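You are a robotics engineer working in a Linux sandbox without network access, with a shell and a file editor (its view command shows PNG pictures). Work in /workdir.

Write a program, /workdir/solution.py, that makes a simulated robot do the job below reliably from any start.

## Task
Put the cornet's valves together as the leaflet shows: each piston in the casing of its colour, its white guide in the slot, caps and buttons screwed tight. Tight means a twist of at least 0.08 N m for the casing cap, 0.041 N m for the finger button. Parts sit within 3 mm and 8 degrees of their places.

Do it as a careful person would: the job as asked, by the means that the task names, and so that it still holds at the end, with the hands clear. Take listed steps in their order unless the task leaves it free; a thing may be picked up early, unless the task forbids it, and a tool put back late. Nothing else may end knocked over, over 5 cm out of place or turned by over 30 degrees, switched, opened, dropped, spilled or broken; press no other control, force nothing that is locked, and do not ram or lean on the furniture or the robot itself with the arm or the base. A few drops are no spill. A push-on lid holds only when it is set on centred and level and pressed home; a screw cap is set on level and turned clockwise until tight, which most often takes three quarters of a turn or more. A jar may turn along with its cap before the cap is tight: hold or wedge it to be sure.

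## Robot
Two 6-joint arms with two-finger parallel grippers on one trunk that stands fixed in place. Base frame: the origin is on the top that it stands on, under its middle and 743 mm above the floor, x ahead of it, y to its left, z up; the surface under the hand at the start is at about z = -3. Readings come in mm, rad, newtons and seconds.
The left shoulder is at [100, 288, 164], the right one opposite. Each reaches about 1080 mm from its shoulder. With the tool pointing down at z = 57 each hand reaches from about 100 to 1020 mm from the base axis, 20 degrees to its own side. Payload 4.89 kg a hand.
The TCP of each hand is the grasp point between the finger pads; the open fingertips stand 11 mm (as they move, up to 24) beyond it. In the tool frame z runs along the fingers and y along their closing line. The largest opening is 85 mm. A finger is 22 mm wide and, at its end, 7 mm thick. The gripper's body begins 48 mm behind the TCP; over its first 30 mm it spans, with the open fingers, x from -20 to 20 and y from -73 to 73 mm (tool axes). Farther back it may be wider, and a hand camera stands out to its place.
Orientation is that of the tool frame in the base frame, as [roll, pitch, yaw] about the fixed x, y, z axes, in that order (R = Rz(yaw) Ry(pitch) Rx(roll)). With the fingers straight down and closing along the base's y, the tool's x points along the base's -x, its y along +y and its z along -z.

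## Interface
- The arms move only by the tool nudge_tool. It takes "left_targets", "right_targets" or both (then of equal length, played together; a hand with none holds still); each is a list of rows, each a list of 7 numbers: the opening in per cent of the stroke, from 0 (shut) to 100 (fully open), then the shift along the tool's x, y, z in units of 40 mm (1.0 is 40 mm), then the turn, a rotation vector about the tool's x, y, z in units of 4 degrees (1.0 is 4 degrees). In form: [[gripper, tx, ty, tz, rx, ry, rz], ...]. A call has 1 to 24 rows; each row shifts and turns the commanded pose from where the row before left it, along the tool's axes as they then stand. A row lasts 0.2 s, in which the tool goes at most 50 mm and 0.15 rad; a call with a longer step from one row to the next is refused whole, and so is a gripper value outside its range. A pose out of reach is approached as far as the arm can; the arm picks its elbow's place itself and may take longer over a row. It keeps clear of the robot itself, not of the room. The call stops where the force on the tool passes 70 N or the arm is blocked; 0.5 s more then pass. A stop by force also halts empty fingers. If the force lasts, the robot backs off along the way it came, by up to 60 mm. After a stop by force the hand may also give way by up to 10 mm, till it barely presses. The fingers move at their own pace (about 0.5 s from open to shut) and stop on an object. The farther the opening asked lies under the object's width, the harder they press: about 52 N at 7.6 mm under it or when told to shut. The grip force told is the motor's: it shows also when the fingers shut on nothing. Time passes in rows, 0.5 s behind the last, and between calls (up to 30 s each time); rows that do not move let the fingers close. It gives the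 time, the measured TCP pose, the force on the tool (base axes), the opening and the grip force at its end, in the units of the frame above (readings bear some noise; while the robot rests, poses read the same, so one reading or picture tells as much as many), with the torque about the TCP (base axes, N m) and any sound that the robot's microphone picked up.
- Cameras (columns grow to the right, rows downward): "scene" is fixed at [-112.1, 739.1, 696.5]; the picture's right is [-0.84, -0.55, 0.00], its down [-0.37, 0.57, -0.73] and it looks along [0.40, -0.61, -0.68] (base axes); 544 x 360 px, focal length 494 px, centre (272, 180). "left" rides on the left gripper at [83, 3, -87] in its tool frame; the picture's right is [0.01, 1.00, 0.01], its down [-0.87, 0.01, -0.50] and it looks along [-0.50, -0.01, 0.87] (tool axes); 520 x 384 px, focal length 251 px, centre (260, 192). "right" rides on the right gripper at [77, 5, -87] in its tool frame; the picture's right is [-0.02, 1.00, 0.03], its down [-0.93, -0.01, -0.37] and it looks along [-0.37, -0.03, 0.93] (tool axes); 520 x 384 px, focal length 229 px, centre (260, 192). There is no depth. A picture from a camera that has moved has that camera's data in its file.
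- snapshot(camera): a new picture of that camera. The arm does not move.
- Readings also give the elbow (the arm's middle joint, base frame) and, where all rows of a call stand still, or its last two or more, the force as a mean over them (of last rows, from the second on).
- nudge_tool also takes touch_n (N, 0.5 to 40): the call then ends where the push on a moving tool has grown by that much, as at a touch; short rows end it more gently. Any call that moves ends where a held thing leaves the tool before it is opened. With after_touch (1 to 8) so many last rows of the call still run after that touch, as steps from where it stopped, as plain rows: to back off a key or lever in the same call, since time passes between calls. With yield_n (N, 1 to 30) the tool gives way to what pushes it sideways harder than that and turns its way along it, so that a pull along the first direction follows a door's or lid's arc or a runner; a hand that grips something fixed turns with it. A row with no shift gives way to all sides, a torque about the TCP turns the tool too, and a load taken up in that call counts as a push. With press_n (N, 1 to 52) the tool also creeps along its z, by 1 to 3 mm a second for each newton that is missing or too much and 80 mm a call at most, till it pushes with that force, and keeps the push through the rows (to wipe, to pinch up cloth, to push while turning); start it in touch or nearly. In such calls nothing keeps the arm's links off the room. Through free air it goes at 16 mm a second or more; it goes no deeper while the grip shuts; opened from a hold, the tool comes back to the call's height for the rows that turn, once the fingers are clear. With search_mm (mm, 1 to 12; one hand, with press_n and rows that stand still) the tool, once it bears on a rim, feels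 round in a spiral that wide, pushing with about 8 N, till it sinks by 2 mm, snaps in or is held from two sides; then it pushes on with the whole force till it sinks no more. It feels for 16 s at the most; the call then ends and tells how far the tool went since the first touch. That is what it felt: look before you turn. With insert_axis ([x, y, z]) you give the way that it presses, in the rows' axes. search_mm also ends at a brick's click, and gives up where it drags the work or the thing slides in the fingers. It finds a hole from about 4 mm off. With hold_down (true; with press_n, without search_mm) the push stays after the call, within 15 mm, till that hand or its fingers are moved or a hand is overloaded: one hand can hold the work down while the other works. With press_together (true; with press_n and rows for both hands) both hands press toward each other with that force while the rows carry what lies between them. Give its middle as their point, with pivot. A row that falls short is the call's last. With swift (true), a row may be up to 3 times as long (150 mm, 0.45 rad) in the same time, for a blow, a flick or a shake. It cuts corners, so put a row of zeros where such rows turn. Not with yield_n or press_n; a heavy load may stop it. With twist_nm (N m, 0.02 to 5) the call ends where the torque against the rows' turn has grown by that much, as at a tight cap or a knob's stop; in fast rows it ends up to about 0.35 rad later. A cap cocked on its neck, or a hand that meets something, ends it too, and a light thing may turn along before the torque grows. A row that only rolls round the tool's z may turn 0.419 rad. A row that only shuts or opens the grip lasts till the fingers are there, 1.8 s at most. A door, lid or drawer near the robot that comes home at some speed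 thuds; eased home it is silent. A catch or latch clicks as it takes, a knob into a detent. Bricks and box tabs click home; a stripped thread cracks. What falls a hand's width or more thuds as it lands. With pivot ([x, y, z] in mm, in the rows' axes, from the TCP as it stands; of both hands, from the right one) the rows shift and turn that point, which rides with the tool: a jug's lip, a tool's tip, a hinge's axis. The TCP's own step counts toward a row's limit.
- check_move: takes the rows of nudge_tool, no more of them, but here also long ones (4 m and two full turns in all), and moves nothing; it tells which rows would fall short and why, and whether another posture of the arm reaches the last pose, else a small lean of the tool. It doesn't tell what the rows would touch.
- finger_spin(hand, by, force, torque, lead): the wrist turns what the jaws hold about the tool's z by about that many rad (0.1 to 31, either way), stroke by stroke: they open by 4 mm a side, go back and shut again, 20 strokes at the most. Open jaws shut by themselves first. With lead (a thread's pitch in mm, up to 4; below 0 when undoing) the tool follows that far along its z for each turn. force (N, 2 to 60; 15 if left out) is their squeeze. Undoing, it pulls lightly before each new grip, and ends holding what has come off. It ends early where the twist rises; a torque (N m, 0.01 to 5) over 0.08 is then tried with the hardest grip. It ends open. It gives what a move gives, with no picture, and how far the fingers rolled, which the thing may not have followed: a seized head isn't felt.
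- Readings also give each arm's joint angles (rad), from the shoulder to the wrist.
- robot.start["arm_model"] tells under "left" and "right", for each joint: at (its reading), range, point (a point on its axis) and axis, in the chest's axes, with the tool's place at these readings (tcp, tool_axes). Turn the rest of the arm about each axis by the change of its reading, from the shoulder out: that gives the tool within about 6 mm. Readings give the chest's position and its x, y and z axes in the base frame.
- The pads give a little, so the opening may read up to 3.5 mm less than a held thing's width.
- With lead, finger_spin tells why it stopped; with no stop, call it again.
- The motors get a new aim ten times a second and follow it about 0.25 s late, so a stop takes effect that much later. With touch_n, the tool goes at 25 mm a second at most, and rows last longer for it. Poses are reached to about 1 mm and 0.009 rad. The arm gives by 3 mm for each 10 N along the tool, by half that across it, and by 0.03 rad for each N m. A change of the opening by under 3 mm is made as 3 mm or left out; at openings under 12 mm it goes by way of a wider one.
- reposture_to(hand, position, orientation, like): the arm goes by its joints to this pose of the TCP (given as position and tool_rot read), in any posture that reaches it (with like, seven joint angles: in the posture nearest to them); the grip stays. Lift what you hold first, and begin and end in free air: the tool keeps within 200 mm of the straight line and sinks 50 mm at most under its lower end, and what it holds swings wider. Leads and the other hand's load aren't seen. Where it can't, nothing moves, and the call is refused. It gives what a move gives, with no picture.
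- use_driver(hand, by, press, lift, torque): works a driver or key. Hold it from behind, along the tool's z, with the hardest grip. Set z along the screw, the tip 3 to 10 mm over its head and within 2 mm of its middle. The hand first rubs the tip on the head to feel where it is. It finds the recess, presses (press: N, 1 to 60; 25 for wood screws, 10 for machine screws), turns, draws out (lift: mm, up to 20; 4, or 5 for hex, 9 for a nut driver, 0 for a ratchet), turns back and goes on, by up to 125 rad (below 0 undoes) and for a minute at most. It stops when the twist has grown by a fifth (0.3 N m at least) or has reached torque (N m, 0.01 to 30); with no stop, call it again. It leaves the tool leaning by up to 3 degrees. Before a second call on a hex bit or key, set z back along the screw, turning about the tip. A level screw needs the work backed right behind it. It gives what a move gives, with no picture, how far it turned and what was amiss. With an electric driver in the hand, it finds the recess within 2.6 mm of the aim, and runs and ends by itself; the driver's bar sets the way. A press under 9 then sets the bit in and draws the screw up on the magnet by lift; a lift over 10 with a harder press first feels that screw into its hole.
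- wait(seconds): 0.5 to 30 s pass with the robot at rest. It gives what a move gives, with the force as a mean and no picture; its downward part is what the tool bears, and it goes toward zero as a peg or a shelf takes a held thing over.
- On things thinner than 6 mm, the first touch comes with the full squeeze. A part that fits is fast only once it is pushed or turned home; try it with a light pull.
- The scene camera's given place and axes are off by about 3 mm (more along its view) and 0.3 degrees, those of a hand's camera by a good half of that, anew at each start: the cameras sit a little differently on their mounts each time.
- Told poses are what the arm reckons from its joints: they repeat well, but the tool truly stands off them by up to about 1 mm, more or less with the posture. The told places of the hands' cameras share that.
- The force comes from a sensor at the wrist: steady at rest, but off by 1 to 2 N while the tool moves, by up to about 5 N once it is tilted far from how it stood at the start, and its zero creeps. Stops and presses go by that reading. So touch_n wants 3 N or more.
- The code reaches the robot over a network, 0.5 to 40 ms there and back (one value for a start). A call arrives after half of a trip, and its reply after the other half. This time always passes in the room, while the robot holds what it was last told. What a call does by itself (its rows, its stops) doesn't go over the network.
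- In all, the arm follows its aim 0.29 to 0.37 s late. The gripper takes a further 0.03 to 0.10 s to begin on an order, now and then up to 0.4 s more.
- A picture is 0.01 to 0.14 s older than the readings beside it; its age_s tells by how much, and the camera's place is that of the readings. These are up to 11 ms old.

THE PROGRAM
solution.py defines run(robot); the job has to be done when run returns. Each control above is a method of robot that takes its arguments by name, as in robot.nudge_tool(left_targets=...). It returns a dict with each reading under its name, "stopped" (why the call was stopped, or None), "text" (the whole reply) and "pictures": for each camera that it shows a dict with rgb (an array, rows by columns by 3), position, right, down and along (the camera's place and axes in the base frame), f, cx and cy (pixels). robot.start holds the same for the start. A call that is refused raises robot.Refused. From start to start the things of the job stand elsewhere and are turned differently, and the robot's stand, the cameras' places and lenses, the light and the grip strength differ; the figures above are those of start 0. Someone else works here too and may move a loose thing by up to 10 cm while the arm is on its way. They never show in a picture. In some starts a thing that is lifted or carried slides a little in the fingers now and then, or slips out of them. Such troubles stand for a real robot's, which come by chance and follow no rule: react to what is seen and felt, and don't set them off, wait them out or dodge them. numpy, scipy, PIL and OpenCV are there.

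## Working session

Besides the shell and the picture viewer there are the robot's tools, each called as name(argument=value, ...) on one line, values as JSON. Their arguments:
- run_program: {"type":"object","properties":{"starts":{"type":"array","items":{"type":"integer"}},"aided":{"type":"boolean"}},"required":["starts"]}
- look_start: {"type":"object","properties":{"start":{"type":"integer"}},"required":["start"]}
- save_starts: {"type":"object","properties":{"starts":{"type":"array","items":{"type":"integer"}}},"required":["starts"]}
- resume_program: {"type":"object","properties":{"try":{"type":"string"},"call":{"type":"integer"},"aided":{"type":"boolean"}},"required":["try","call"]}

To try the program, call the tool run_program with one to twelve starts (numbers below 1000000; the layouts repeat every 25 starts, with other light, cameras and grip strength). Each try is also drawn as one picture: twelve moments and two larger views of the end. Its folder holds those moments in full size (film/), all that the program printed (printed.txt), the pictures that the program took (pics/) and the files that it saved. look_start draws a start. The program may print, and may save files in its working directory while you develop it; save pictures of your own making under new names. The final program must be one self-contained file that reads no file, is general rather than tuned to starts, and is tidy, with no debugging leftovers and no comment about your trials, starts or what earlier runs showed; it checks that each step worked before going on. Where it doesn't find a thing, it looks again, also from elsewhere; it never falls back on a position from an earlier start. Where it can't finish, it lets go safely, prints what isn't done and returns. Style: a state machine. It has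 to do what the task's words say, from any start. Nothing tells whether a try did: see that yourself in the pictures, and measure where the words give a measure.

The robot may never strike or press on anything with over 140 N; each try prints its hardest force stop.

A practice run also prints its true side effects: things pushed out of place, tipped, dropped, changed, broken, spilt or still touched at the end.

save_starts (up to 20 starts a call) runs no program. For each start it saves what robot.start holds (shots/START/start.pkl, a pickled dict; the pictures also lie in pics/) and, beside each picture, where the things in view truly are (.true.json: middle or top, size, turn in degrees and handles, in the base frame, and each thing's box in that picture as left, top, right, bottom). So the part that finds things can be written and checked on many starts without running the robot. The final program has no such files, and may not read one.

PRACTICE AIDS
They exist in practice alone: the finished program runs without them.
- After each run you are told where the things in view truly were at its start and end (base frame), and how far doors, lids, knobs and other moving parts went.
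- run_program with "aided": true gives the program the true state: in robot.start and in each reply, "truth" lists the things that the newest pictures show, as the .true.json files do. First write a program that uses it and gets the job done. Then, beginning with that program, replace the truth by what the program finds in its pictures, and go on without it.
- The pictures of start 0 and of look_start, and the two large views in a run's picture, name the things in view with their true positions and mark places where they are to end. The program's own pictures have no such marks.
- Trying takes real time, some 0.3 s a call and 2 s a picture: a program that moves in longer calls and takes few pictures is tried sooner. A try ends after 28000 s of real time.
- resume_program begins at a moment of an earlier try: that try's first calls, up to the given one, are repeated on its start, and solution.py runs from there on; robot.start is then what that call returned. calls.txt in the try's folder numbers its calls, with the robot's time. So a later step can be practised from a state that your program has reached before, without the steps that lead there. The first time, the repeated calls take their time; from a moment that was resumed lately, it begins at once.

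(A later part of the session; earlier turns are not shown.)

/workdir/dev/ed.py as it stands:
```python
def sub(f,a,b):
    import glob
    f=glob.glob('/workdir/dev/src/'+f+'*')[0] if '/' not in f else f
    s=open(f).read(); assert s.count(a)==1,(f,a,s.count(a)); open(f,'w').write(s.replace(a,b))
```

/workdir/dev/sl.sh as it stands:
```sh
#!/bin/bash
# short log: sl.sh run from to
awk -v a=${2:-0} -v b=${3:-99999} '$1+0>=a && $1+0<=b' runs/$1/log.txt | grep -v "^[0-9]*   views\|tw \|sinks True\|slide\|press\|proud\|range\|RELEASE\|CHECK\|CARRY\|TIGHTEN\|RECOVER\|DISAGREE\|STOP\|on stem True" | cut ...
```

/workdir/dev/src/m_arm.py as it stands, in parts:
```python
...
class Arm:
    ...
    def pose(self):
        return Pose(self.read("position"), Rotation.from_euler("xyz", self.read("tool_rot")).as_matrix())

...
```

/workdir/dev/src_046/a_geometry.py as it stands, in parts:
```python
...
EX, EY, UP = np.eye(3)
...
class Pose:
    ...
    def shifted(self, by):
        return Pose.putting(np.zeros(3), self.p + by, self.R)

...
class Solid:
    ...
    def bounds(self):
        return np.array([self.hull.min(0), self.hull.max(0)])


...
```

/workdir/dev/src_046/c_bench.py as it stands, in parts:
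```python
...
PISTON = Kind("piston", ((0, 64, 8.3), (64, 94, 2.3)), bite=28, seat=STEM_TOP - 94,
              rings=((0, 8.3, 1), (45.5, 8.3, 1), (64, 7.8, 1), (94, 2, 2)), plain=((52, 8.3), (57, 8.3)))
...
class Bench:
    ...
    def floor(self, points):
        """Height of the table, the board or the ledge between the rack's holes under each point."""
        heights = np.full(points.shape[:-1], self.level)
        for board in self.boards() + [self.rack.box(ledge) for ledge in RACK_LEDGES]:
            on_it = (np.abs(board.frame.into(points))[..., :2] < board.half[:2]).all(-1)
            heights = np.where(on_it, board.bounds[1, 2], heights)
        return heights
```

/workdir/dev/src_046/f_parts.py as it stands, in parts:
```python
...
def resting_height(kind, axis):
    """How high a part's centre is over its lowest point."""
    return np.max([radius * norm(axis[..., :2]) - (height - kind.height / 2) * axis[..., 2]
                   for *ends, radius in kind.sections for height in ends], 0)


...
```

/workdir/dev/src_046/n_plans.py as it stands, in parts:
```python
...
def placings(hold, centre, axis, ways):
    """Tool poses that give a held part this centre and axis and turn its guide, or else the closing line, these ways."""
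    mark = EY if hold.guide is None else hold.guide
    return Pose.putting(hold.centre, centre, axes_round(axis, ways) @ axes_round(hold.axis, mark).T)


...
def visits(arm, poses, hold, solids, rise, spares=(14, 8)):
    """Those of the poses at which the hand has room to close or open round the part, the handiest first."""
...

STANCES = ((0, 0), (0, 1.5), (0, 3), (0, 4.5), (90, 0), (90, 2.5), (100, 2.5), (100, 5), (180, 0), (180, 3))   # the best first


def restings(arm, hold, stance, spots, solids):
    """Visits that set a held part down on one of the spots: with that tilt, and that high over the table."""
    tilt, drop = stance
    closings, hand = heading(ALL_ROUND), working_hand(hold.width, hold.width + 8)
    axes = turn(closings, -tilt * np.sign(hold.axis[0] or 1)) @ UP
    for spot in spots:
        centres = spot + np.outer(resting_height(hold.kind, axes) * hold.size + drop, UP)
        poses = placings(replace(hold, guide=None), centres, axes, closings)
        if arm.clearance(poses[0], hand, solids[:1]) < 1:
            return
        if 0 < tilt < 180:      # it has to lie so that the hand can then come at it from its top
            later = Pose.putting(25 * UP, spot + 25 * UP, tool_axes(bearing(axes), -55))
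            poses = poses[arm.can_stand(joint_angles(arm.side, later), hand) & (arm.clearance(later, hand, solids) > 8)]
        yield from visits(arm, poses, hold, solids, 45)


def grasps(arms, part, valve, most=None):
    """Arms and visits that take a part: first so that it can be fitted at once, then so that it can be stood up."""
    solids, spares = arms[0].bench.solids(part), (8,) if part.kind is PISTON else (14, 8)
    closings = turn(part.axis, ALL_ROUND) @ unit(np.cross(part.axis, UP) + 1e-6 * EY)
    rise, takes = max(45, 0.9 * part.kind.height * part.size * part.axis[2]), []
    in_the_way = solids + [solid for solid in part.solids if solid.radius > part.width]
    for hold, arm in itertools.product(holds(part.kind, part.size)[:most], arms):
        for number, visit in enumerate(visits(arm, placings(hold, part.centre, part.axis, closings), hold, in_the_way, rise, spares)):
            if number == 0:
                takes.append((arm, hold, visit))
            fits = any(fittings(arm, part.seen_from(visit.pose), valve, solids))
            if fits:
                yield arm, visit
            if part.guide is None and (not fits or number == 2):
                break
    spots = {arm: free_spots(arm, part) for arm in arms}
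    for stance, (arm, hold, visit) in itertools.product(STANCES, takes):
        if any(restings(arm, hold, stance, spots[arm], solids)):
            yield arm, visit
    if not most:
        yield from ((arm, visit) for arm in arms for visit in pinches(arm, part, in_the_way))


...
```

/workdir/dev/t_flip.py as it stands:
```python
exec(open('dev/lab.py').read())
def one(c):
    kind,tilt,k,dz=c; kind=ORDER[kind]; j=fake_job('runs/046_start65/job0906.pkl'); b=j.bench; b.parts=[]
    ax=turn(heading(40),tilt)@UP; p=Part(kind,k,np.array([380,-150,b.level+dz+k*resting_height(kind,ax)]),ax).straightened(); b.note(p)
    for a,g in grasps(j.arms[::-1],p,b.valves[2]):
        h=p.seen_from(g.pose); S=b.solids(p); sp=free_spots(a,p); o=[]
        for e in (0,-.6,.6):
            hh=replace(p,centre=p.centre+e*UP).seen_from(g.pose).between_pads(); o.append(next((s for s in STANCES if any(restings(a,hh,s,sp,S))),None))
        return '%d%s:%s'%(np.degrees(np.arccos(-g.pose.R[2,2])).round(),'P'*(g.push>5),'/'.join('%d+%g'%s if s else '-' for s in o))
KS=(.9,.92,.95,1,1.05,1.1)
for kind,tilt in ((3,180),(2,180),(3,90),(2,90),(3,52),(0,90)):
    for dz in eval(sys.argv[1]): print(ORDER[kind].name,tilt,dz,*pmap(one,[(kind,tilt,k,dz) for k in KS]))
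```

```bash
cd /workdir/dev && PYTHONPATH=. python3 - <<'E'
from ed import sub
sub('n_','''STANCES = ((0, 0), (0, 1.5), (0, 3), (0, 4.5), (90, 0), (90, 2.5), (100, 2.5), (100, 5), (180, 0), (180, 3))   # the best first
''','''# Ways to set a part down, the best first: its tilt, and its height over the table.
STANCES = ((0, 0), (0, 1.5), (0, 3), (0, 4.5), (90, 0), (90, 2.5), (100, 2.5), (100, 5), (120, 5), (180, 0), (180, 3))
''')
sub('n_','''"""Visits that set a held part down on one of the spots: with that tilt, and that high over the table."""''','''"""Visits that set a held part down on one of the spots."""''')
sub('n_','''    solids, spares = arms[0].bench.solids(part), (8,) if part.kind is PISTON else (14, 8)
''','''    bench, spares = arms[0].bench, (8,) if part.kind is PISTON else (14, 8)
    solids, sunk = bench.solids(part), bench.depth_in_floor(part) * UP
''')
sub('n_','''        for number, visit in enumerate(visits(arm, placings(hold, part.centre, part.axis, closings), hold, in_the_way, rise, spares)):
''','''        poses = placings(hold, part.centre + sunk, part.axis, closings)
        for number, visit in enumerate(visits(arm, poses, hold, in_the_way, rise, spares)):
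            visit = replace(visit, pose=visit.pose.shifted(-sunk))
''')
sub('c_','''            heights = np.where(on_it, board.bounds[1, 2], heights)
        return heights
''','''            heights = np.where(on_it, board.bounds[1, 2], heights)
        return heights

    def depth_in_floor(self, part):
        """By how much the floor has to be lower than was thought, for a part to rest on it where it is seen."""
        depth = self.floor(part.centre) - part.centre[2] + part.size * resting_height(part.kind, part.axis)
        return depth if 0 < depth < 1.6 else 0.0
''')
E
cd ..; OMP_NUM_THREADS=1 timeout 570 python3 dev/t_flip.py '(-1.2,)'; dev/sl.sh 046_start67 130 | grep -v "tight\|close True\|INSERT" | head -70; dev/sl.sh 046_start78 130 | grep -v "tight\|close True\|INSERT" | head -70
```

```text
button 180 -1.2 60:100+2.5/100+2.5/100+2.5 60:100+2.5/100+2.5/100+2.5 60:100+2.5/100+2.5/100+2.5 60:100+2.5/100+2.5/100+2.5 60:100+2.5/100+2.5/100+2.5 60:100+2.5/100+2.5/100+2.5
cap 180 -1.2 60:90+0/90+0/90+0 60:90+0/90+0/90+0 60:90+0/90+0/90+0 60:90+0/90+0/90+0 60:90+0/90+0/90+0 60:90+0/90+0/90+0
button 90 -1.2 60:0+3/0+3/0+3 60:0+3/0+3/0+3 60:0+1.5/0+1.5/0+1.5 60:0+1.5/0+1.5/0+1.5 60:0+0/0+0/0+0 50:0+0/0+0/0+0
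cap 90 -1.2 30:0+3/0+3/0+3 30:0+0/0+0/0+0 30:0+0/0+0/0+0 30:0+0/0+0/0+0 30:0+0/0+0/0+0 40:0+0/0+0/0+0
button 52 -1.2 52:0+0/0+0/0+0 52:0+0/0+0/0+0 52:0+0/0+0/0+0 52:0+0/0+0/0+0 52:0+0/0+0/0+0 52:0+0/0+0/0+0
spring 90 -1.2 60:0+0/0+0/0+0 60:0+0/0+0/0+0 60:0+0/0+0/0+0 60:0+0/0+0/0+0 60:0+0/0+0/0+0 60:0+0/0+0/0+0
150   rec spring[165.9 236.1  27.2] T0 s43 | true valve spring [ 0.1 -0.1 -0.2] T0 Y-179.0
150 PICK right
163 heard: thud
164   close False 11.20 15.72 0.1 [ 0.  -0.1  0.5]
165 CHOOSE spring blue spring[ 351.4 -112.6   21.5] T3 s27
184   rec spring[ 351.4 -113.7   18.7] T0 s34 | true valve spring [-0.4 -0.3  0.3] T0 Y-75.0
184 PICK right
196 heard: thud
197   close False 10.80 15.72 0.1 [ 0.2 -0.6  0.8]
198 CHOOSE spring green spring[257.3 398.9  19.5] T8 s21
215   rec spring[258.  398.8  19.4] T0 s45 | true valve spring [ 0.   0.2 -0.4] T0 Y-80.0
215 PICK right
227 heard: thud
228   close False 10.80 15.72 0.1 [-0.1 -0.4  0.4]
229 CHOOSE piston red piston[194.2 276.9  60.6] T0 s999
249   piston piston[194.4 277.8  62.9] T0 s35 red g-137 | true red piston [-0.4 -0.8 -0.9] T0 Y-48.0
249 PICK left
273 heard: thud
273 !! Setback: the left arm was stopped on its way: stopped in row 11 (left hand): the held thing left the tool; the commanded po
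S273 
292 CHOOSE piston red piston[252.7 283.8  60.6] T0 s999
309   piston piston[253.  284.2  62.6] T0 s35 blue g-153 | true blue piston [-0.  -0.2 -0.6] T0 Y-63.0
309 PICK left
321   hand piston[-0.7  0.  45.4] T179 s35 blue g-27 -> [0. 0. 0.] 0.00 miss [ 0.2  0.1 -0.2] | true blue piston [-0.8 -0.5 -0.2] 
340 CHOOSE piston red piston[311.2 290.7  60.6] T0 s999
362   piston piston[311.3 291.1  63.2] T0 s41 green g139 | true green piston [-1.3  0.9 -1.2] T0 Y-133.0
362 PICK left
374   hand piston[ 0.6  0.  45.8] T179 s41 green g41 -> [0. 0. 0.] 0.00 miss [ 0.2  0.1 -0.5] | true green piston [-0.5 -0.2 -0.6]
394 CHOOSE piston red piston[336.2 146.8  13. ] T100 s35
412   rec piston[337.5 147.   11.9] T101 s57 | true red piston [-0.5  0.   1.1] T102 Y-87.0
412 PICK left
417   close False 0.00 4.89 65.9 [ 0.6 -0.2  4.2]
419 !! Setback: the piston is not where it was seen.
S420 
439 CHOOSE piston red piston[338.7 146.1  12.5] T102 s38
456   rec piston[337.5 145.8  12.4] T101 s59 | true red piston [-0.5 -0.8  0.6] T102 Y-88.0
456 PICK left
463 SET_DOWN left
468   hand piston[-34.9   0.   16. ] T80 s64 -> [0. 0. 0.] 0.00 miss [0.4 0.2 0.2] | true red piston [0.2 1.  1.1] T91 Y135.0
471 CHOOSE piston red piston[500.  380.    9.5] T90 s64
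491   rec piston[504.  376.5   9.3] T89 s62 | true red piston [ 1.  -0.5  0.7] T90 Y135.0
491 PICK left
498 SET_DOWN left
501 heard: thud
501 !! Setback: the left arm was stopped on its way: stopped in row 21 (left hand): the held thing left the tool; the commanded po
S501 
521 CHOOSE piston red piston[281.4 423.9  10.7] T90 s39
539   rec piston[281.  424.9   8.9] T89 s61 | true red piston [-0.  -1.9  0.1] T90 Y45.0
539 PICK left
548 SET_DOWN right
550 heard: thud, thud
550 !! Setback: the right arm was stopped on its way: stopped in row 9 (right hand): the held thing left the tool; the commanded p
S550 S569 
585 CHOOSE piston red piston[208.2 432.4   9.8] T90 s46
603   rec piston[208.  432.6   9.4] T90 s56 | true red piston [-0.  -1.6 -0.4] T90 Y58.0
603 PICK left
632 SET_DOWN right
637   hand piston[32.2 -0.  10.2] T69 s57 -> [0. 0. 0.] 0.00 miss [0.7 0.3 0.5] | true red piston [-0.3 -1.5 -0.4] T90 Y43.0
640 CHOOSE piston red piston[ 500.  -440.     9.5] T90 s57
659   rec piston[ 500.2 -439.7    8.4] T89 s76 | true red piston [-0.2 -1.3  0.6] T90 Y-135.0
659 PICK right
666 SET_DOWN right
670   hand piston[-24.5  -0.   46.5] T129 s76 -> [0. 0. 0.] 0.00 miss [0.8 0.4 0.7] | true red piston [ 0.1 -0.3 -1.3] T0 Y42.0
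673 CHOOSE piston red piston[ 500.  -440.    50.6] T0 s76
696   piston piston[ 500.5 -440.6   49.4] T0 s89 red g-52 | true red piston [ 0.5 -0.4  0.6] T0 Y42.0
696 PICK right
709   hand piston[ 0.1 -0.  45.2] T179 s89 red g-158 -> [0. 0. 0.] 0.00 miss [-0.1 -0.2 -0.5] | true red piston [-1.2 -0.7 -0.6] T
725 CHOOSE cap red cap[147.9 -78.9   5.3] T2 s61
744   rec button[139.9 -84.9   9.4] T1 s-5 | true finger button [-12.9 -13.1  -2.4] T0 Y-111.0
744 CHOOSE cap red cap[145.  -16.3   5.3] T0 s85
132   rims [192.6  88.1 138.2] -4.76 1.064 0.52
132 [(27.0, 'red'), (-27.0, 'blue'), (0.0, 'green')] level -3.20 
132 CHOOSE spring red spring[295.1  99.3  17.2] T1 s40
152   rec spring[295.9  99.2  15. ] T0 s47 | true valve spring [-0.9 -0.2  0. ] T0 Y136.0
152 PICK left
165   close False 11.20 15.69 0.1 [-0.7 -0.7  0.3]
166 CHOOSE spring blue spring[ 69.6 181.2  16.4] T0 s39
184   rec spring[ 68.5 181.5  15.1] T0 s51 | true valve spring [ 0.5  0.5 -0.1] T0 Y-41.0
184 PICK left
197   close False 10.90 15.69 0.1 [-0.4  0.5 -0.1]
198 CHOOSE spring green spring[167.1 495.5  15.5] T1 s23
216   rec spring[167.3 496.2  16.3] T0 s41 | true valve spring [-0.3 -0.2 -1.3] T0 Y20.0
216 PICK left
230 heard: thud
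231   close False 11.50 15.69 0.1 [-0.4  1.5  0.9]
232 CHOOSE piston red piston[201.8 397.6  59.3] T0 s999
254   piston piston[199.5 397.7  59.6] T0 s46 green g123 | true green piston [ 0.5  1.3 -0.6] T0 Y-145.0
254 PICK right
265   hand piston[11.   0.  45.4] T169 s46 green g177 -> [ 3.7  0.  24.6] 1.06 miss [-0.2  0.5  0.2] | true green piston [0.7 0.5 
265 !! Setback: the piston has slid in the fingers.
269   hand piston[14.7  0.  70. ] T170 s46 green g177 -> [0. 0. 0.] 0.00 miss [ 0.   0.2 -0. ] | true green piston [ 0.5 -0.   1.1
282 !! Setback: the piston has left the fingers.
289 PICK right
300   hand piston[ 0.2  0.  45.1] T179 s999 green g65 -> [0. 0. 0.] 0.00 miss [ 0.2 -0.2  0.1] | true green piston [ 0.3  0.4 -0.1
329 CHOOSE piston red piston[259.8 392.2  59.3] T0 s999
350   piston piston[258.7 393.2  59.3] T0 s53 red g-151 | true red piston [ 0.3 -0.2 -0.3] T0 Y-60.0
350 PICK right
362   hand piston[ 0.3  0.  44.8] T180 s53 red g30 -> [0. 0. 0.] 0.00 miss [ 0.3  0.  -0.1] | true red piston [-0.4  0.3  0.1] T0 
385 CHOOSE piston blue piston[317.8 386.9  59.3] T0 s999
403   piston piston[317.  388.8  58.8] T0 s49 blue g-166 | true blue piston [1.  0.2 0.2] T0 Y-75.0
403 PICK right
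415   hand piston[ 0.3  0.  44.6] T179 s49 blue g46 -> [0. 0. 0.] 0.00 miss [-0.2  0.2 -0.7] | true blue piston [0.2 0.2 0.6] T0 Y
431 CHOOSE cap red cap[ 194.3 -193.1   10.5] T6 s70
450   rec cap[ 195.2 -192.8    9.5] T0 s62 | true casing cap [ 0.8 -0.2  0.5] T0 Y-98.0
450 PICK right
463   sinks False to -5.00 at -1.6* [0. 0.] 0.00 [ 2.9  0.  -0.3]
466   sinks False to -5.00 at 0.6* [-0.1 -0.9] 0.00 [ 2.5  4.6 -1.4]
469   sinks False to -5.00 at 0.6* [ 0.7 -0.5] 0.00 [-0.5 -0.6  0. ]
472   sinks False to -5.00 at -0.9* [0.8 0.4] 0.00 [-0.1 -1.5  0.3]
475   sinks False to -5.00 at 0.8* [0.1 0.9] 0.00 [0.4 0.2 0.5]
478   sinks False to -5.00 at -0.2* [-0.7  0.5] 0.00 [ 3.1 -1.4 -0.6]
481   sinks False to -5.00 at 0.8* [-0.8 -0.4] 0.00 [ 3.   1.7 -0.9]
533 CHOOSE cap blue cap[  59.4 -245.7    4.1] T4 s66
558   rec cap[  60.  -247.1    2.1] T1 s75 | true casing cap [ 0.   1.1 -0.1] T0 Y66.0
558 PICK left
572   sinks False to -5.00 at -2.4* [0. 0.] 0.00 [ 2.2  0.  -0.7]
575   sinks False to -5.00 at 0.8* [0.1 0.9] 0.00 [-0.8 -0.9  0.7]
578   sinks False to -5.00 at 0.8* [-0.7  0.5] 0.00 [ 4.1 -1.1 -1.2]
581   sinks False to -5.00 at 0.6* [-0.8 -0.4] 0.00 [ 3.8  1.8 -0.5]
584   sinks False to -5.00 at 0.6* [-0.1 -0.9] 0.00 [-0.3 -0.6  0.2]
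587   sinks False to -5.00 at -0.5* [ 0.7 -0.5] 0.00 [-0.4  0.9 -0.4]
639 CHOOSE cap green cap[ 162.9 -333.8    3.3] T0 s65
658   rec cap[ 164.3 -335.5    2.2] T1 s71 | true casing cap [-0.3  0.5 -0.2] T0 Y-86.0
658 PICK left
664 SET_DOWN left
670 CHOOSE cap green cap[500.  280.    2.1] T0 s71
690   rec cap[500.  280.3   1.8] T1 s82 | true casing cap [-1.  -0.3  0.2] T0 Y-87.0
690 PICK left
769 CHOOSE button red button[  67.4 -146.2    4.7] T0 s41
792   rec button[  67.3 -147.2    3.7] T0 s40 | true finger button [1.7 1.2 0.3] T0 Y-90.0
792 PICK right
850 CHOOSE button blue button[288.4  -6.7   4.5] T179 s38
868   rec button[286.6  -6.3   4.5] T179 s32 | true finger button [ 1.4  0.3 -0.5] T180 Y23.0
868 PICK right
877 SET_DOWN left
883 CHOOSE button blue button[500. 280.  12.] T100 s32
901   rec button[498.1 280.6   5.7] T90 s29 | true finger button [-0.1 -0.6 -0.7] T90 Y-90.0
901 PICK left
907 SET_DOWN left
912 CHOOSE button blue button[500.  280.    5.7] T0 s29
```

```bash
cd /workdir; cat dev/t_force.py; python3 dev/t_force.py '046*'; grep -c DISAGREE runs/046*/log.txt; grep -h "  piston piston" runs/046*/log.txt | awk '{print}' | sed 's/.* g\(-\?[0-9]*\) .* Y\(-\?[0-9.]*\)/\1 \2/' | awk '{d=$1-$2+90; while(d>180)d-=360; printf "%d ", d}'
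```

```text
import re,glob,sys,numpy as np
for d in sorted(sum((glob.glob('runs/'+p) for p in sys.argv[1:]),[])):
    st={}
    for l in open(d+'/log.txt'):
        w=l.split()
        if len(w)>2 and w[1].isupper() and w[2] in('left','right') and w[1]!='DISAGREE': st[int(w[0])]=w[1]
    ks=sorted(st); o=[]
    for l in open(d+'/raw.txt'):
        m=re.match(r'(\d+) (\{.*?\}) (\[.*?\]) (\[.*?\]) (\[.*?\]) (\[.*?\]) (\S+) (.*)',l); n=int(m[1]); F=np.linalg.norm(eval(m[5])); s=st[max(k for k in ks if k<n)]
        if F>(28 if s in('INSERT','TIGHTEN','CHECK') else 10): o.append('%d %s %.0f'%(n,s,F))
    if o: print(d[5:],'; '.join(o[:14]))
runs/046_start63/log.txt:75
runs/046_start65/log.txt:0
runs/046_start67/log.txt:34
runs/046_start72/log.txt:5
runs/046_start75/log.txt:0
runs/046_start76/log.txt:0
runs/046_start77/log.txt:0
runs/046_start78/log.txt:0
runs/046_start81/log.txt:3
1 9 -1 6 -3 0 -4 1 0 2 -4 -2 -2 3 -1 0 1 -3 -1 -3 -2 1 1 -2 -1 -1 -2 -2 0 
```

```bash
cd /workdir; for s in 63 67; do grep -B1 -A1 DISAGREE runs/046_start$s/log.txt | sed 's/would fall short: row [0-9, ]*//' | cut -c1-170 | awk '/DISAGREE/{k=$0; sub(/^[0-9]* /,"",k); sub(/row [0-9]*/,"",k); if(k==last){n++; next}; last=k} {if(n) print "   x" n+1; n=0; print}' | head -40; done
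```

```text
253 PICK left t461 cpu62 mem409
255 DISAGREE left hand (row 18: the arm would meet the robot's body; short by 15.0 mm and 0.0 rad; no clear posture reaches the last pose from here; it does with the tool
   x2
257 DISAGREE left hand (row 18: the arm would meet the robot's body; short by 16.0 mm and 0.0 rad; no clear posture reaches the last pose from here; it does with the tool
258 DISAGREE left hand (row 19: the arm would meet the robot's body; short by 15.0 mm and 0.0 rad; no clear posture reaches the last pose from here; it does with the tool
259 DISAGREE left hand (row 20: the arm would meet the robot's body; short by 13.0 mm and 0.0 rad; no clear posture reaches the last pose from here; it does with the tool
260 DISAGREE left hand (row 14: the arm would meet the robot's body; short by 20.0 mm and 0.0 rad; no clear posture reaches the last pose from here; it does with the tool
   x2
262 DISAGREE left hand (row 15: the arm would meet the robot's body; short by 19.0 mm and 0.0 rad; no clear posture reaches the last pose from here; it does with the tool
   x2
264 DISAGREE left hand (row 15: the arm would meet the robot's body; short by 20.0 mm and 0.0 rad; no clear posture reaches the last pose from here; it does with the tool
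265 DISAGREE left hand (row 20: the arm would meet the robot's body; short by 27.0 mm and 0.0 rad; no clear posture reaches the last pose from here; it does with the tool
   x2
267 DISAGREE left hand (row 20: the arm would meet the robot's body; short by 25.0 mm and 0.0 rad; no clear posture reaches the last pose from here; it does with the tool
268 DISAGREE left hand (row 22: the arm would meet the robot's body; short by 27.0 mm and 0.0 rad; no clear posture reaches the last pose from here; it does with the tool
   x3
271 DISAGREE left hand (row 16: the arm would meet the robot's body; short by 25.0 mm and 0.0 rad; no clear posture reaches the last pose from here; it does with the tool
   x7
278 DISAGREE left hand (row 21: the arm would meet the robot's body; short by 27.0 mm and 0.0 rad; no clear posture reaches the last pose from here; it does with the tool
   x5
283 DISAGREE left hand (row 18: the arm would meet the robot's body; short by 25.0 mm and 0.0 rad; no clear posture reaches the last pose from here; it does with the tool
284 DISAGREE left hand (row 17: the arm would meet the robot's body; short by 27.0 mm and 0.0 rad; no clear posture reaches the last pose from here; it does with the tool
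285 DISAGREE left hand (row 18: the arm would meet the robot's body; short by 13.0 mm and 0.0 rad; no clear posture reaches the last pose from here; it does with the tool
286 DISAGREE left hand (row 20: the arm would meet the robot's body; short by 16.0 mm and 0.0 rad; no clear posture reaches the last pose from here; it does with the tool
287 DISAGREE left hand (row 19: the arm would meet the robot's body; short by 15.0 mm and 0.0 rad; no clear posture reaches the last pose from here; it does with the tool
288 DISAGREE left hand (row 19: the arm would meet the robot's body; short by 13.0 mm and 0.0 rad; no clear posture reaches the last pose from here; it does with the tool
289 DISAGREE left hand (row 20: the arm would meet the robot's body; short by 15.0 mm and 0.0 rad; no clear posture reaches the last pose from here; it does with the tool
290 DISAGREE left hand (row 23: the arm would meet the robot's body; short by 19.0 mm and 0.0 rad; no clear posture reaches the last pose from here; it does with the tool
   x3
293 DISAGREE left hand (row 24: the arm would meet the robot's body; short by 17.0 mm and 0.0 rad; no clear posture reaches the last pose from here; it does with the tool
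294 DISAGREE left hand (row 24: the arm would meet the robot's body; short by 19.0 mm and 0.0 rad; no clear posture reaches the last pose from here; it does with the tool
299   close True 4.60 4.64 78.1 [0.1 0.2 0.3]
--
441 PICK left t768 cpu101 mem526
443 DISAGREE left hand (row 18: the arm would meet the robot's body; short by 7.0 mm and 0.0 rad; no clear posture reaches the last pose from here; it does with the tool 
444 DISAGREE left hand (row 18: the arm would meet the robot's body; short by 8.0 mm and 0.0 rad; no clear posture reaches the last pose from here; it does with the tool 
445 DISAGREE left hand (row 19: the arm would meet the robot's body; short by 5.0 mm and 0.0 rad; no clear posture reaches the last pose from here; it does with the tool 
446 DISAGREE left hand (row 19: the arm would meet the robot's body; short by 4.0 mm and 0.0 rad; another posture of the arm reaches the last pose)
447 DISAGREE left hand (row 19: the arm would meet the robot's body; short by 5.0 mm and 0.0 rad; no clear posture reaches the last pose from here; it does with the tool 
448 DISAGREE left hand (row 11: the arm would meet the robot's body; short by 13.0 mm and 0.0 rad; no clear posture reaches the last pose from here; it does with the tool
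249 PICK left t422 cpu63 mem404
251 DISAGREE left hand (row 24: the arm would meet the robot's body; short by 20.0 mm and 0.0 rad; no clear posture reaches the last pose from here; it does with the tool
252 DISAGREE left hand (row 23: the arm would meet the robot's body; short by 21.0 mm and 0.0 rad; no clear posture reaches the last pose from here; it does with the tool
   x3
255 DISAGREE left hand (row 24: the arm would meet the robot's body; short by 20.0 mm and 0.0 rad; no clear posture reaches the last pose from here; it does with the tool
256 DISAGREE left hand (row 7: the arm would meet the robot's body; short by 21.0 mm and 0.0 rad; no clear posture reaches the last pose from here; it does with the tool 
   x5
261 DISAGREE left hand (row 24: the arm would meet the robot's body; short by 13.0 mm and 0.0 rad; no clear posture reaches the last pose from here; it does with the tool
262 DISAGREE left hand (row 24: the arm would meet the robot's body; short by 14.0 mm and 0.0 rad; no clear posture reaches the last pose from here; it does with the tool
263 DISAGREE left hand (row 24: the arm would meet the robot's body; short by 13.0 mm and 0.0 rad; no clear posture reaches the last pose from here; it does with the tool
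264 DISAGREE left hand (row 24: the arm would meet the robot's body; short by 14.0 mm and 0.0 rad; no clear posture reaches the last pose from here; it does with the tool
   x2
270   close True 4.70 4.93 72.8 [ 0.1 -0.3  0.9]
--
603 PICK left t1158 cpu232 mem530
608 DISAGREE right hand (row 24: the arm would meet the robot's body; short by 46.0 mm and 0.0 rad; no clear posture reaches the last pose from here; it does with the too
609 DISAGREE right hand (row 23: the arm would meet the robot's body; short by 5.0 mm and 0.0 rad; no clear posture reaches the last pose from here; it does with the tool
610 DISAGREE right hand (row 23: the arm would meet the robot's body; short by 12.0 mm and 0.07 rad; no clear posture reaches the last pose from here; it does with the to
611 DISAGREE right hand (row 23: the arm would meet the robot's body; short by 19.0 mm and 0.0 rad; no clear posture reaches the last pose from here; it does with the too
612 DISAGREE right hand (row 23: the arm would meet the robot's body; short by 5.0 mm and 0.035 rad; no clear posture reaches the last pose from here; it does with the to
613 DISAGREE right hand (row 24: the arm would meet the robot's body; short by 40.0 mm and 0.0 rad; no clear posture reaches the last pose from here; it does with the too
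614 DISAGREE right hand (row 23: the arm would meet the robot's body; short by 11.0 mm and 0.052 rad; no clear posture reaches the last pose from here; it does with the t
615 DISAGREE right hand (row 23: the arm would meet the robot's body; short by 3.0 mm and 0.0 rad; no clear posture reaches the last pose from here; it does with the tool
616 DISAGREE right hand (row 23: the arm would meet the robot's body; short by 18.0 mm and 0.0 rad; no clear posture reaches the last pose from here; it does with the too
617 DISAGREE right hand (row 24: the arm would meet the robot's body; short by 46.0 mm and 0.017 rad; no clear posture reaches the last pose from here; it does with the t
618 DISAGREE right hand (row 24: the arm would meet the robot's body; short by 40.0 mm and 0.0 rad; no clear posture reaches the last pose from here; it does with the too
619 DISAGREE right hand (row 23: the arm would meet the robot's body; short by 11.0 mm and 0.052 rad; no clear posture reaches the last pose from here; it does with the t
620 DISAGREE right hand (row 23: the arm would meet the robot's body; short by 3.0 mm and 0.0 rad; no clear posture reaches the last pose from here; it does with the tool
621 DISAGREE right hand (row 23: the arm would meet the robot's body; short by 16.0 mm and 0.0 rad; no clear posture reaches the last pose from here; it does with the too
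622 DISAGREE right hand (row 23: the arm would meet the robot's body; short by 4.0 mm and 0.035 rad; no clear posture reaches the last pose from here; it does with the to
623 DISAGREE right hand (row 24: the arm would meet the robot's body; short by 26.0 mm and 0.0 rad; no clear posture reaches the last pose from here; it does with the too
624 DISAGREE right hand (row 24: the arm would meet the robot's body; short by 45.0 mm and 0.0 rad; no clear posture reaches the last pose from here; it does with the too
625 DISAGREE right hand (row 24: the arm would meet the robot's body; short by 39.0 mm and 0.0 rad; no clear posture reaches the last pose from here; it does with the too
626 DISAGREE right hand (row 23: the arm would meet the robot's body; short by 18.0 mm and 0.0 rad; no clear posture reaches the last pose from here; it does with the too
631   close True 4.70 4.89 72.5 [-1.7 -0.6 -0.3]
```

```bash
cd /workdir && ls dev dev/src && wc -l dev/src/*.py && cat dev/mk.sh && cat dev/aid.py
```

```text
dev:
aid.py
ba.py
boards.pkl
cal.pkl
carve.py
carve2.py
data.py
e1.py
e10.py
e11.py
e12.py
e13.py
e14.py
e15.py
e16.py
e2.py
e3.py
e4.py
e5.py
e6.py
e7.py
e8.py
e9.py
ed.py
fake.py
geo.py
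kin.py
lab.py
layouts.txt
lg.sh
m.png
mk.sh
mos.py
overlay.py
rec12.pkl
rec14.pkl
rec2.pkl
rec21.pkl
rec22.pkl
rec24.pkl
rec3.pkl
rec5.pkl
rec9.pkl
sl.sh
spot.pkl
spot3.pkl
src
src_039
src_041
src_043
src_046
t.py
t2.py
t_b.py
t_ba.py
t_band.py
t_boards.py
t_det.py
t_drag.py
t_flip.py
t_force.py
t_g.py
t_g2.py
t_g3.py
t_g4.py
t_guide.py
t_hand.py
t_hand2.py
t_pis.py
t_plan.py
t_rack.py
t_rec.py
t_rec2.py
t_recerr.py
t_route.py
t_self.py
t_smoke.py
t_spot.py
t_spot2.py
t_spot3.py
t_spot4.py
t_spot5.py
t_tw.py
t_v.py
t_x.py
tab.py
tab2.py
v.py
xlib.py

dev/src:
a_geometry.py
b_robot_model.py
c_bench.py
d_views.py
e_fixtures.py
f_parts.py
m_arm.py
n_plans.py
p_fitting.py
z_job.py
   212 dev/src/a_geometry.py
    88 dev/src/b_robot_model.py
   261 dev/src/c_bench.py
   119 dev/src/d_views.py
   256 dev/src/e_fixtures.py
   205 dev/src/f_parts.py
   332 dev/src/m_arm.py
   200 dev/src/n_plans.py
   172 dev/src/p_fitting.py
   362 dev/src/z_job.py
  2207 total
#!/bin/bash
# mk.sh [job pickle to resume from]
cd /workdir; cat dev/src/*.py dev/aid.py > solution.py
[ -n "$1" ] && python3 -c "
import sys,zlib,base64; print('import zlib,base64; RESUME=zlib.decompress(base64.b64decode(%r)); G[\"n\"]=%d'%(base64.b64encode(zlib.compress(open('$1','rb').read())),int('$1'[-8:-4])))" >> solution.py
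python3 -m pyflakes solution.py 2>/dev/null | grep -v "redefinition" ; python3 -m py_compile solution.py

import pickle,time,resource
np.set_printoptions(suppress=True,linewidth=200,precision=1)
def dump(v): return dict(pic=dict(rgb=v.rgb,position=v.told.p,right=v.told.R[:,0],down=v.told.R[:,1],along=v.told.R[:,2],f=v.focal,cx=v.middle[0]+.5,cy=v.middle[1]+.5),tool=(v.tool.p,v.tool.R),opening=v.opening,arms=[(a.start,a.start+a.axis*a.length,a.radius) for a in v.arms],err=v.mount_error.copy(),truth=getattr(v,'truth',None))
def dpart(p): return p and (ORDER.index(p.kind),p.size,p.centre,p.axis,p.colour,p.guide,p.strength,p.examined)
def upart(d): return d and Part(ORDER[d[0]],*d[1:])
def dfix(f): return f and (f.origin,f.yaw,f.size)
def ufix(f): return f and Fixture(*f)
G={'n':0,'job':None,'truth':[]}
LOG=open('log.txt','w'); RAW=open('raw.txt','w')
def log(*a): LOG.write('%d '%G['n']+' '.join(('%.2f'%x if isinstance(x,float) else str(x)) for x in a)+'\n'); LOG.flush()
_print=print
def print(*a): log('!!',*a); 'tight at' in a[0] or _print(*a)
def pp(p): return p and '%s%s T%d s%.0f'%(p.kind.name,p.centre,p.tilt,min(p.strength,999))+(' %s g%.0f'%(p.colour,bearing(p.guide)) if p.guide is not None else '')
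def near_truth(c):
    T=[t for t in G['truth'] if t['name'].split()[-1] in('spring','piston','cap','button')]
    if not T: return ''
    t=min(T,key=lambda t:norm(c-t['centre'])); return '| true %s %s T%s Y%s'%(t['name'],np.array(t['centre'])-c,t['tilt'],t['yaw'])
CAP_CALLS=2200
class Enough(BaseException): pass
class Spy:
    def __init__(s,robot): s.r=robot; s.start=robot.start; s.Refused=robot.Refused
    def __getattr__(s,n):
        def f(**k):
            G['n']+=1
            if G['n']>CAP_CALLS: raise Enough()
            r=getattr(s.r,n)(**k)
            if n=='nudge_tool': RAW.write('%d %s %s\n'%(G['n'],{a:(len(b) if isinstance(b,list) else round(b,2)) for a,b in k.items()},' '.join(str(r[list(k)[0][:-8]+'_'+w]) for w in('position','tool_rot','wrist_force','wrist_torque','finger_gap'))+' '+str(r['stopped'])[:60])); RAW.flush()
            if n=='check_move' and 'fall short' in r['text']: log('DISAGREE',r['text'][:420].replace('\n',' '))
            if n=='snapshot': G['truth']=r.get('truth') or []
            if r.get('stopped') and 'asked' not in r['stopped']: log('STOP',r['stopped'])
            if 'heard' in r['text']: log([l for l in r['text'].split('\n') if 'heard' in l][0][:90])
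            return r
        return f
def after(cls,name):
    def deco(g):
        f=getattr(cls,name) if cls else globals()[name]
        def w(*a,**k):
            r=f(*a,**k)
            try: g(r,*a,**k)
            except Exception as e: log('AID ERROR',name,repr(e))
            return r
        setattr(cls,name,w) if cls else globals().update({name:w})
    return deco
@after(Arm,'look')
def _(v,a): v.truth=G['truth']
@after(Arm,'close_on')
def _(r,a,p):
    if G['state']!='tighten' or not r: log('  close',r,a.gap,p.width,a.read('grasp_force'),a.read('wrist_force'))
@after(Arm,'move')
def _(r,a,*x,**k):
    if 'twist_nm' in k: G['tw'].append('%.0f%s/%.0f'%(1000*a.read('wrist_torque')[2],'*' if r else '',a.read('wrist_force')[2]))
@after(Fitting,'sinks')
def _(r,f,a,b,*x): log('  sinks',r,'to',float(b),'at',G.get('h'),f.offset[:2],float(f.spin),f.arm.load)
@after(Arm,'feel')
def _(r,a,*x):
    f=G['job'].fitting
    if G['state']=='check': j=G['job']; log('   proud',(a.pose.out([0,0,fingertip(a.opening)])-j.valve.at(a.cornet,j.kind.seat+j.kind.height))[2],r,a.load,a.gap)
    if G['state']=='drag': log('   drag',r,a.pose.p,a.load)
    if f: G['h']='%.1f%s'%(f.height,'*' if r else '')
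@after(Fitting,'press_to')
def _(r,f,h,p,*x):
    if p>4.1: log('    press',float(h),float(p),'->',G.get('h'),float(f.spin),f.arm.load)
@after(Fitting,'slide_to')
def _(r,f,h,p): log('    slide',G.get('h'),float(p),f.arm.load,f.offset)
@after(Fitting,'is_on_stem')
def _(r,f): log('  on stem',r)
@after(Fitting,'stroke_range')
def _(r,f,o): log('  range',r)
@after(Job,'close_views')
def _(r,j,a,place,*x): pickle.dump(dict(views=[dump(v) for v in r],place=place,job=djob(j)),open('views%04d.pkl'%G['n'],'wb')); log('  views',a.name,len(r),place,near_truth(place))
@after(None,'recognise')
def _(r,*a,hasty=False): hasty or log('  rec',pp(r),near_truth(r.centre))
@after(None,'guide_profile')
def _(r,V,p): G['gv']=V
@after(Job,'find_guide')
def _(r,*a): pickle.dump(dict(views=[dump(v) for v in G.pop('gv')],part=dpart(r)),open('guide%04d.pkl'%G['n'],'wb')); log('  piston',pp(r),near_truth(r.centre))
@after(None,'fit_rims')
def _(r,*a): log('  rims',r[0].at(RIM_HEIGHT*UP),r[0].yaw,'%.3f'%r[0].size,r[1])
@after(None,'seen_in_hand')
def _(r,v,h):
    pickle.dump(dict(view=dump(v),hold=dpart(h)),open('hand%04d.pkl'%G['n'],'wb')); log('  hand',pp(h),'->',r.centre-h.centre,r.tilt-h.tilt,'miss',v.tool.p-G['job'].arm.aim.p,near_truth(r.carried_by(v.tool).centre))
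def djob(j):
    b=j.bench
    return dict(level=b.level,leaflet=b.leaflet and (b.leaflet.p,b.leaflet.R),fix=[dfix(f) for f in(b.cornet,b.rack,b.tray)],parts=[dpart(p) for p in b.parts],valves=[(v.place,v.colour,[dpart(p) for p in v.parts]) for v in b.valves],
        arms=[(a.aim.p,a.aim.R,a.opening,dpart(a.held),a.mount_error,dfix(a.cornet)) for a in j.arms],hope=j.hope.astype(np.float16))
def ujob(j,d):
    b=j.bench; b.level=d['level']; b.leaflet=Pose(*d['leaflet']); b.cornet,b.rack,b.tray=map(ufix,d['fix']); b.parts=list(map(upart,d['parts'])); b.valves=[Valve(y,c,list(map(upart,P))) for y,c,P in d['valves']]; b.fixed=b.fixed_things()
    for a,(p,R,o,h,e,c) in zip(j.arms,d['arms']): a.aim,a.opening,a.held,a.mount_error,a.cornet=Pose(p,R),o,upart(h),e,ufix(c)
    j.hope=d['hope'].astype(float); j.spots[...,2]=b.floor(j.spots)
def traced(name):
    f=getattr(Job,name)
    def w(j):
        if name=='survey' and RESUME: ujob(j,pickle.loads(RESUME)); return State.CHOOSE
        if name=='choose': pickle.dump(djob(j),open('job%04d.pkl'%G['n'],'wb'))
        G['state']=name; G['tw']=[]
        if name!='choose': log(name.upper(),j.arm.name,'t%.0f cpu%.0f mem%d'%(j.arm.readings['t'],time.process_time(),resource.getrusage(0).ru_maxrss//1000))
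        try: r=f(j)
        finally:
            if G['tw']: log('  tw',' '.join(G['tw']))
            if name=='survey': pickle.dump({a.name[0]+str(i):dump(v) for a in j.arms for i,v in enumerate(j.overview[a])},open('overview.pkl','wb'))
        if name=='choose': log('CHOOSE',j.kind.name,j.valve.colour,pp(j.part))
        if name=='sight_valves': log([(v.place,v.colour) for v in j.bench.valves],'level',j.bench.level,'\n   '+'; '.join(pp(p) for p in sorted(j.bench.parts,key=lambda p:-p.strength)[3:15]))
        return r
    setattr(Job,name,w)
for _s in State:
    if _s is not State.END: traced(_s.name.lower())
RESUME=None
def run(robot):
    G['job']=Job(Spy(robot))
    try: G['job'].run()
    except Enough: print('CALL CAP')
    except Exception as e:
        import traceback; log(traceback.format_exc()); raise SystemExit('CRASH '+repr(e))
```

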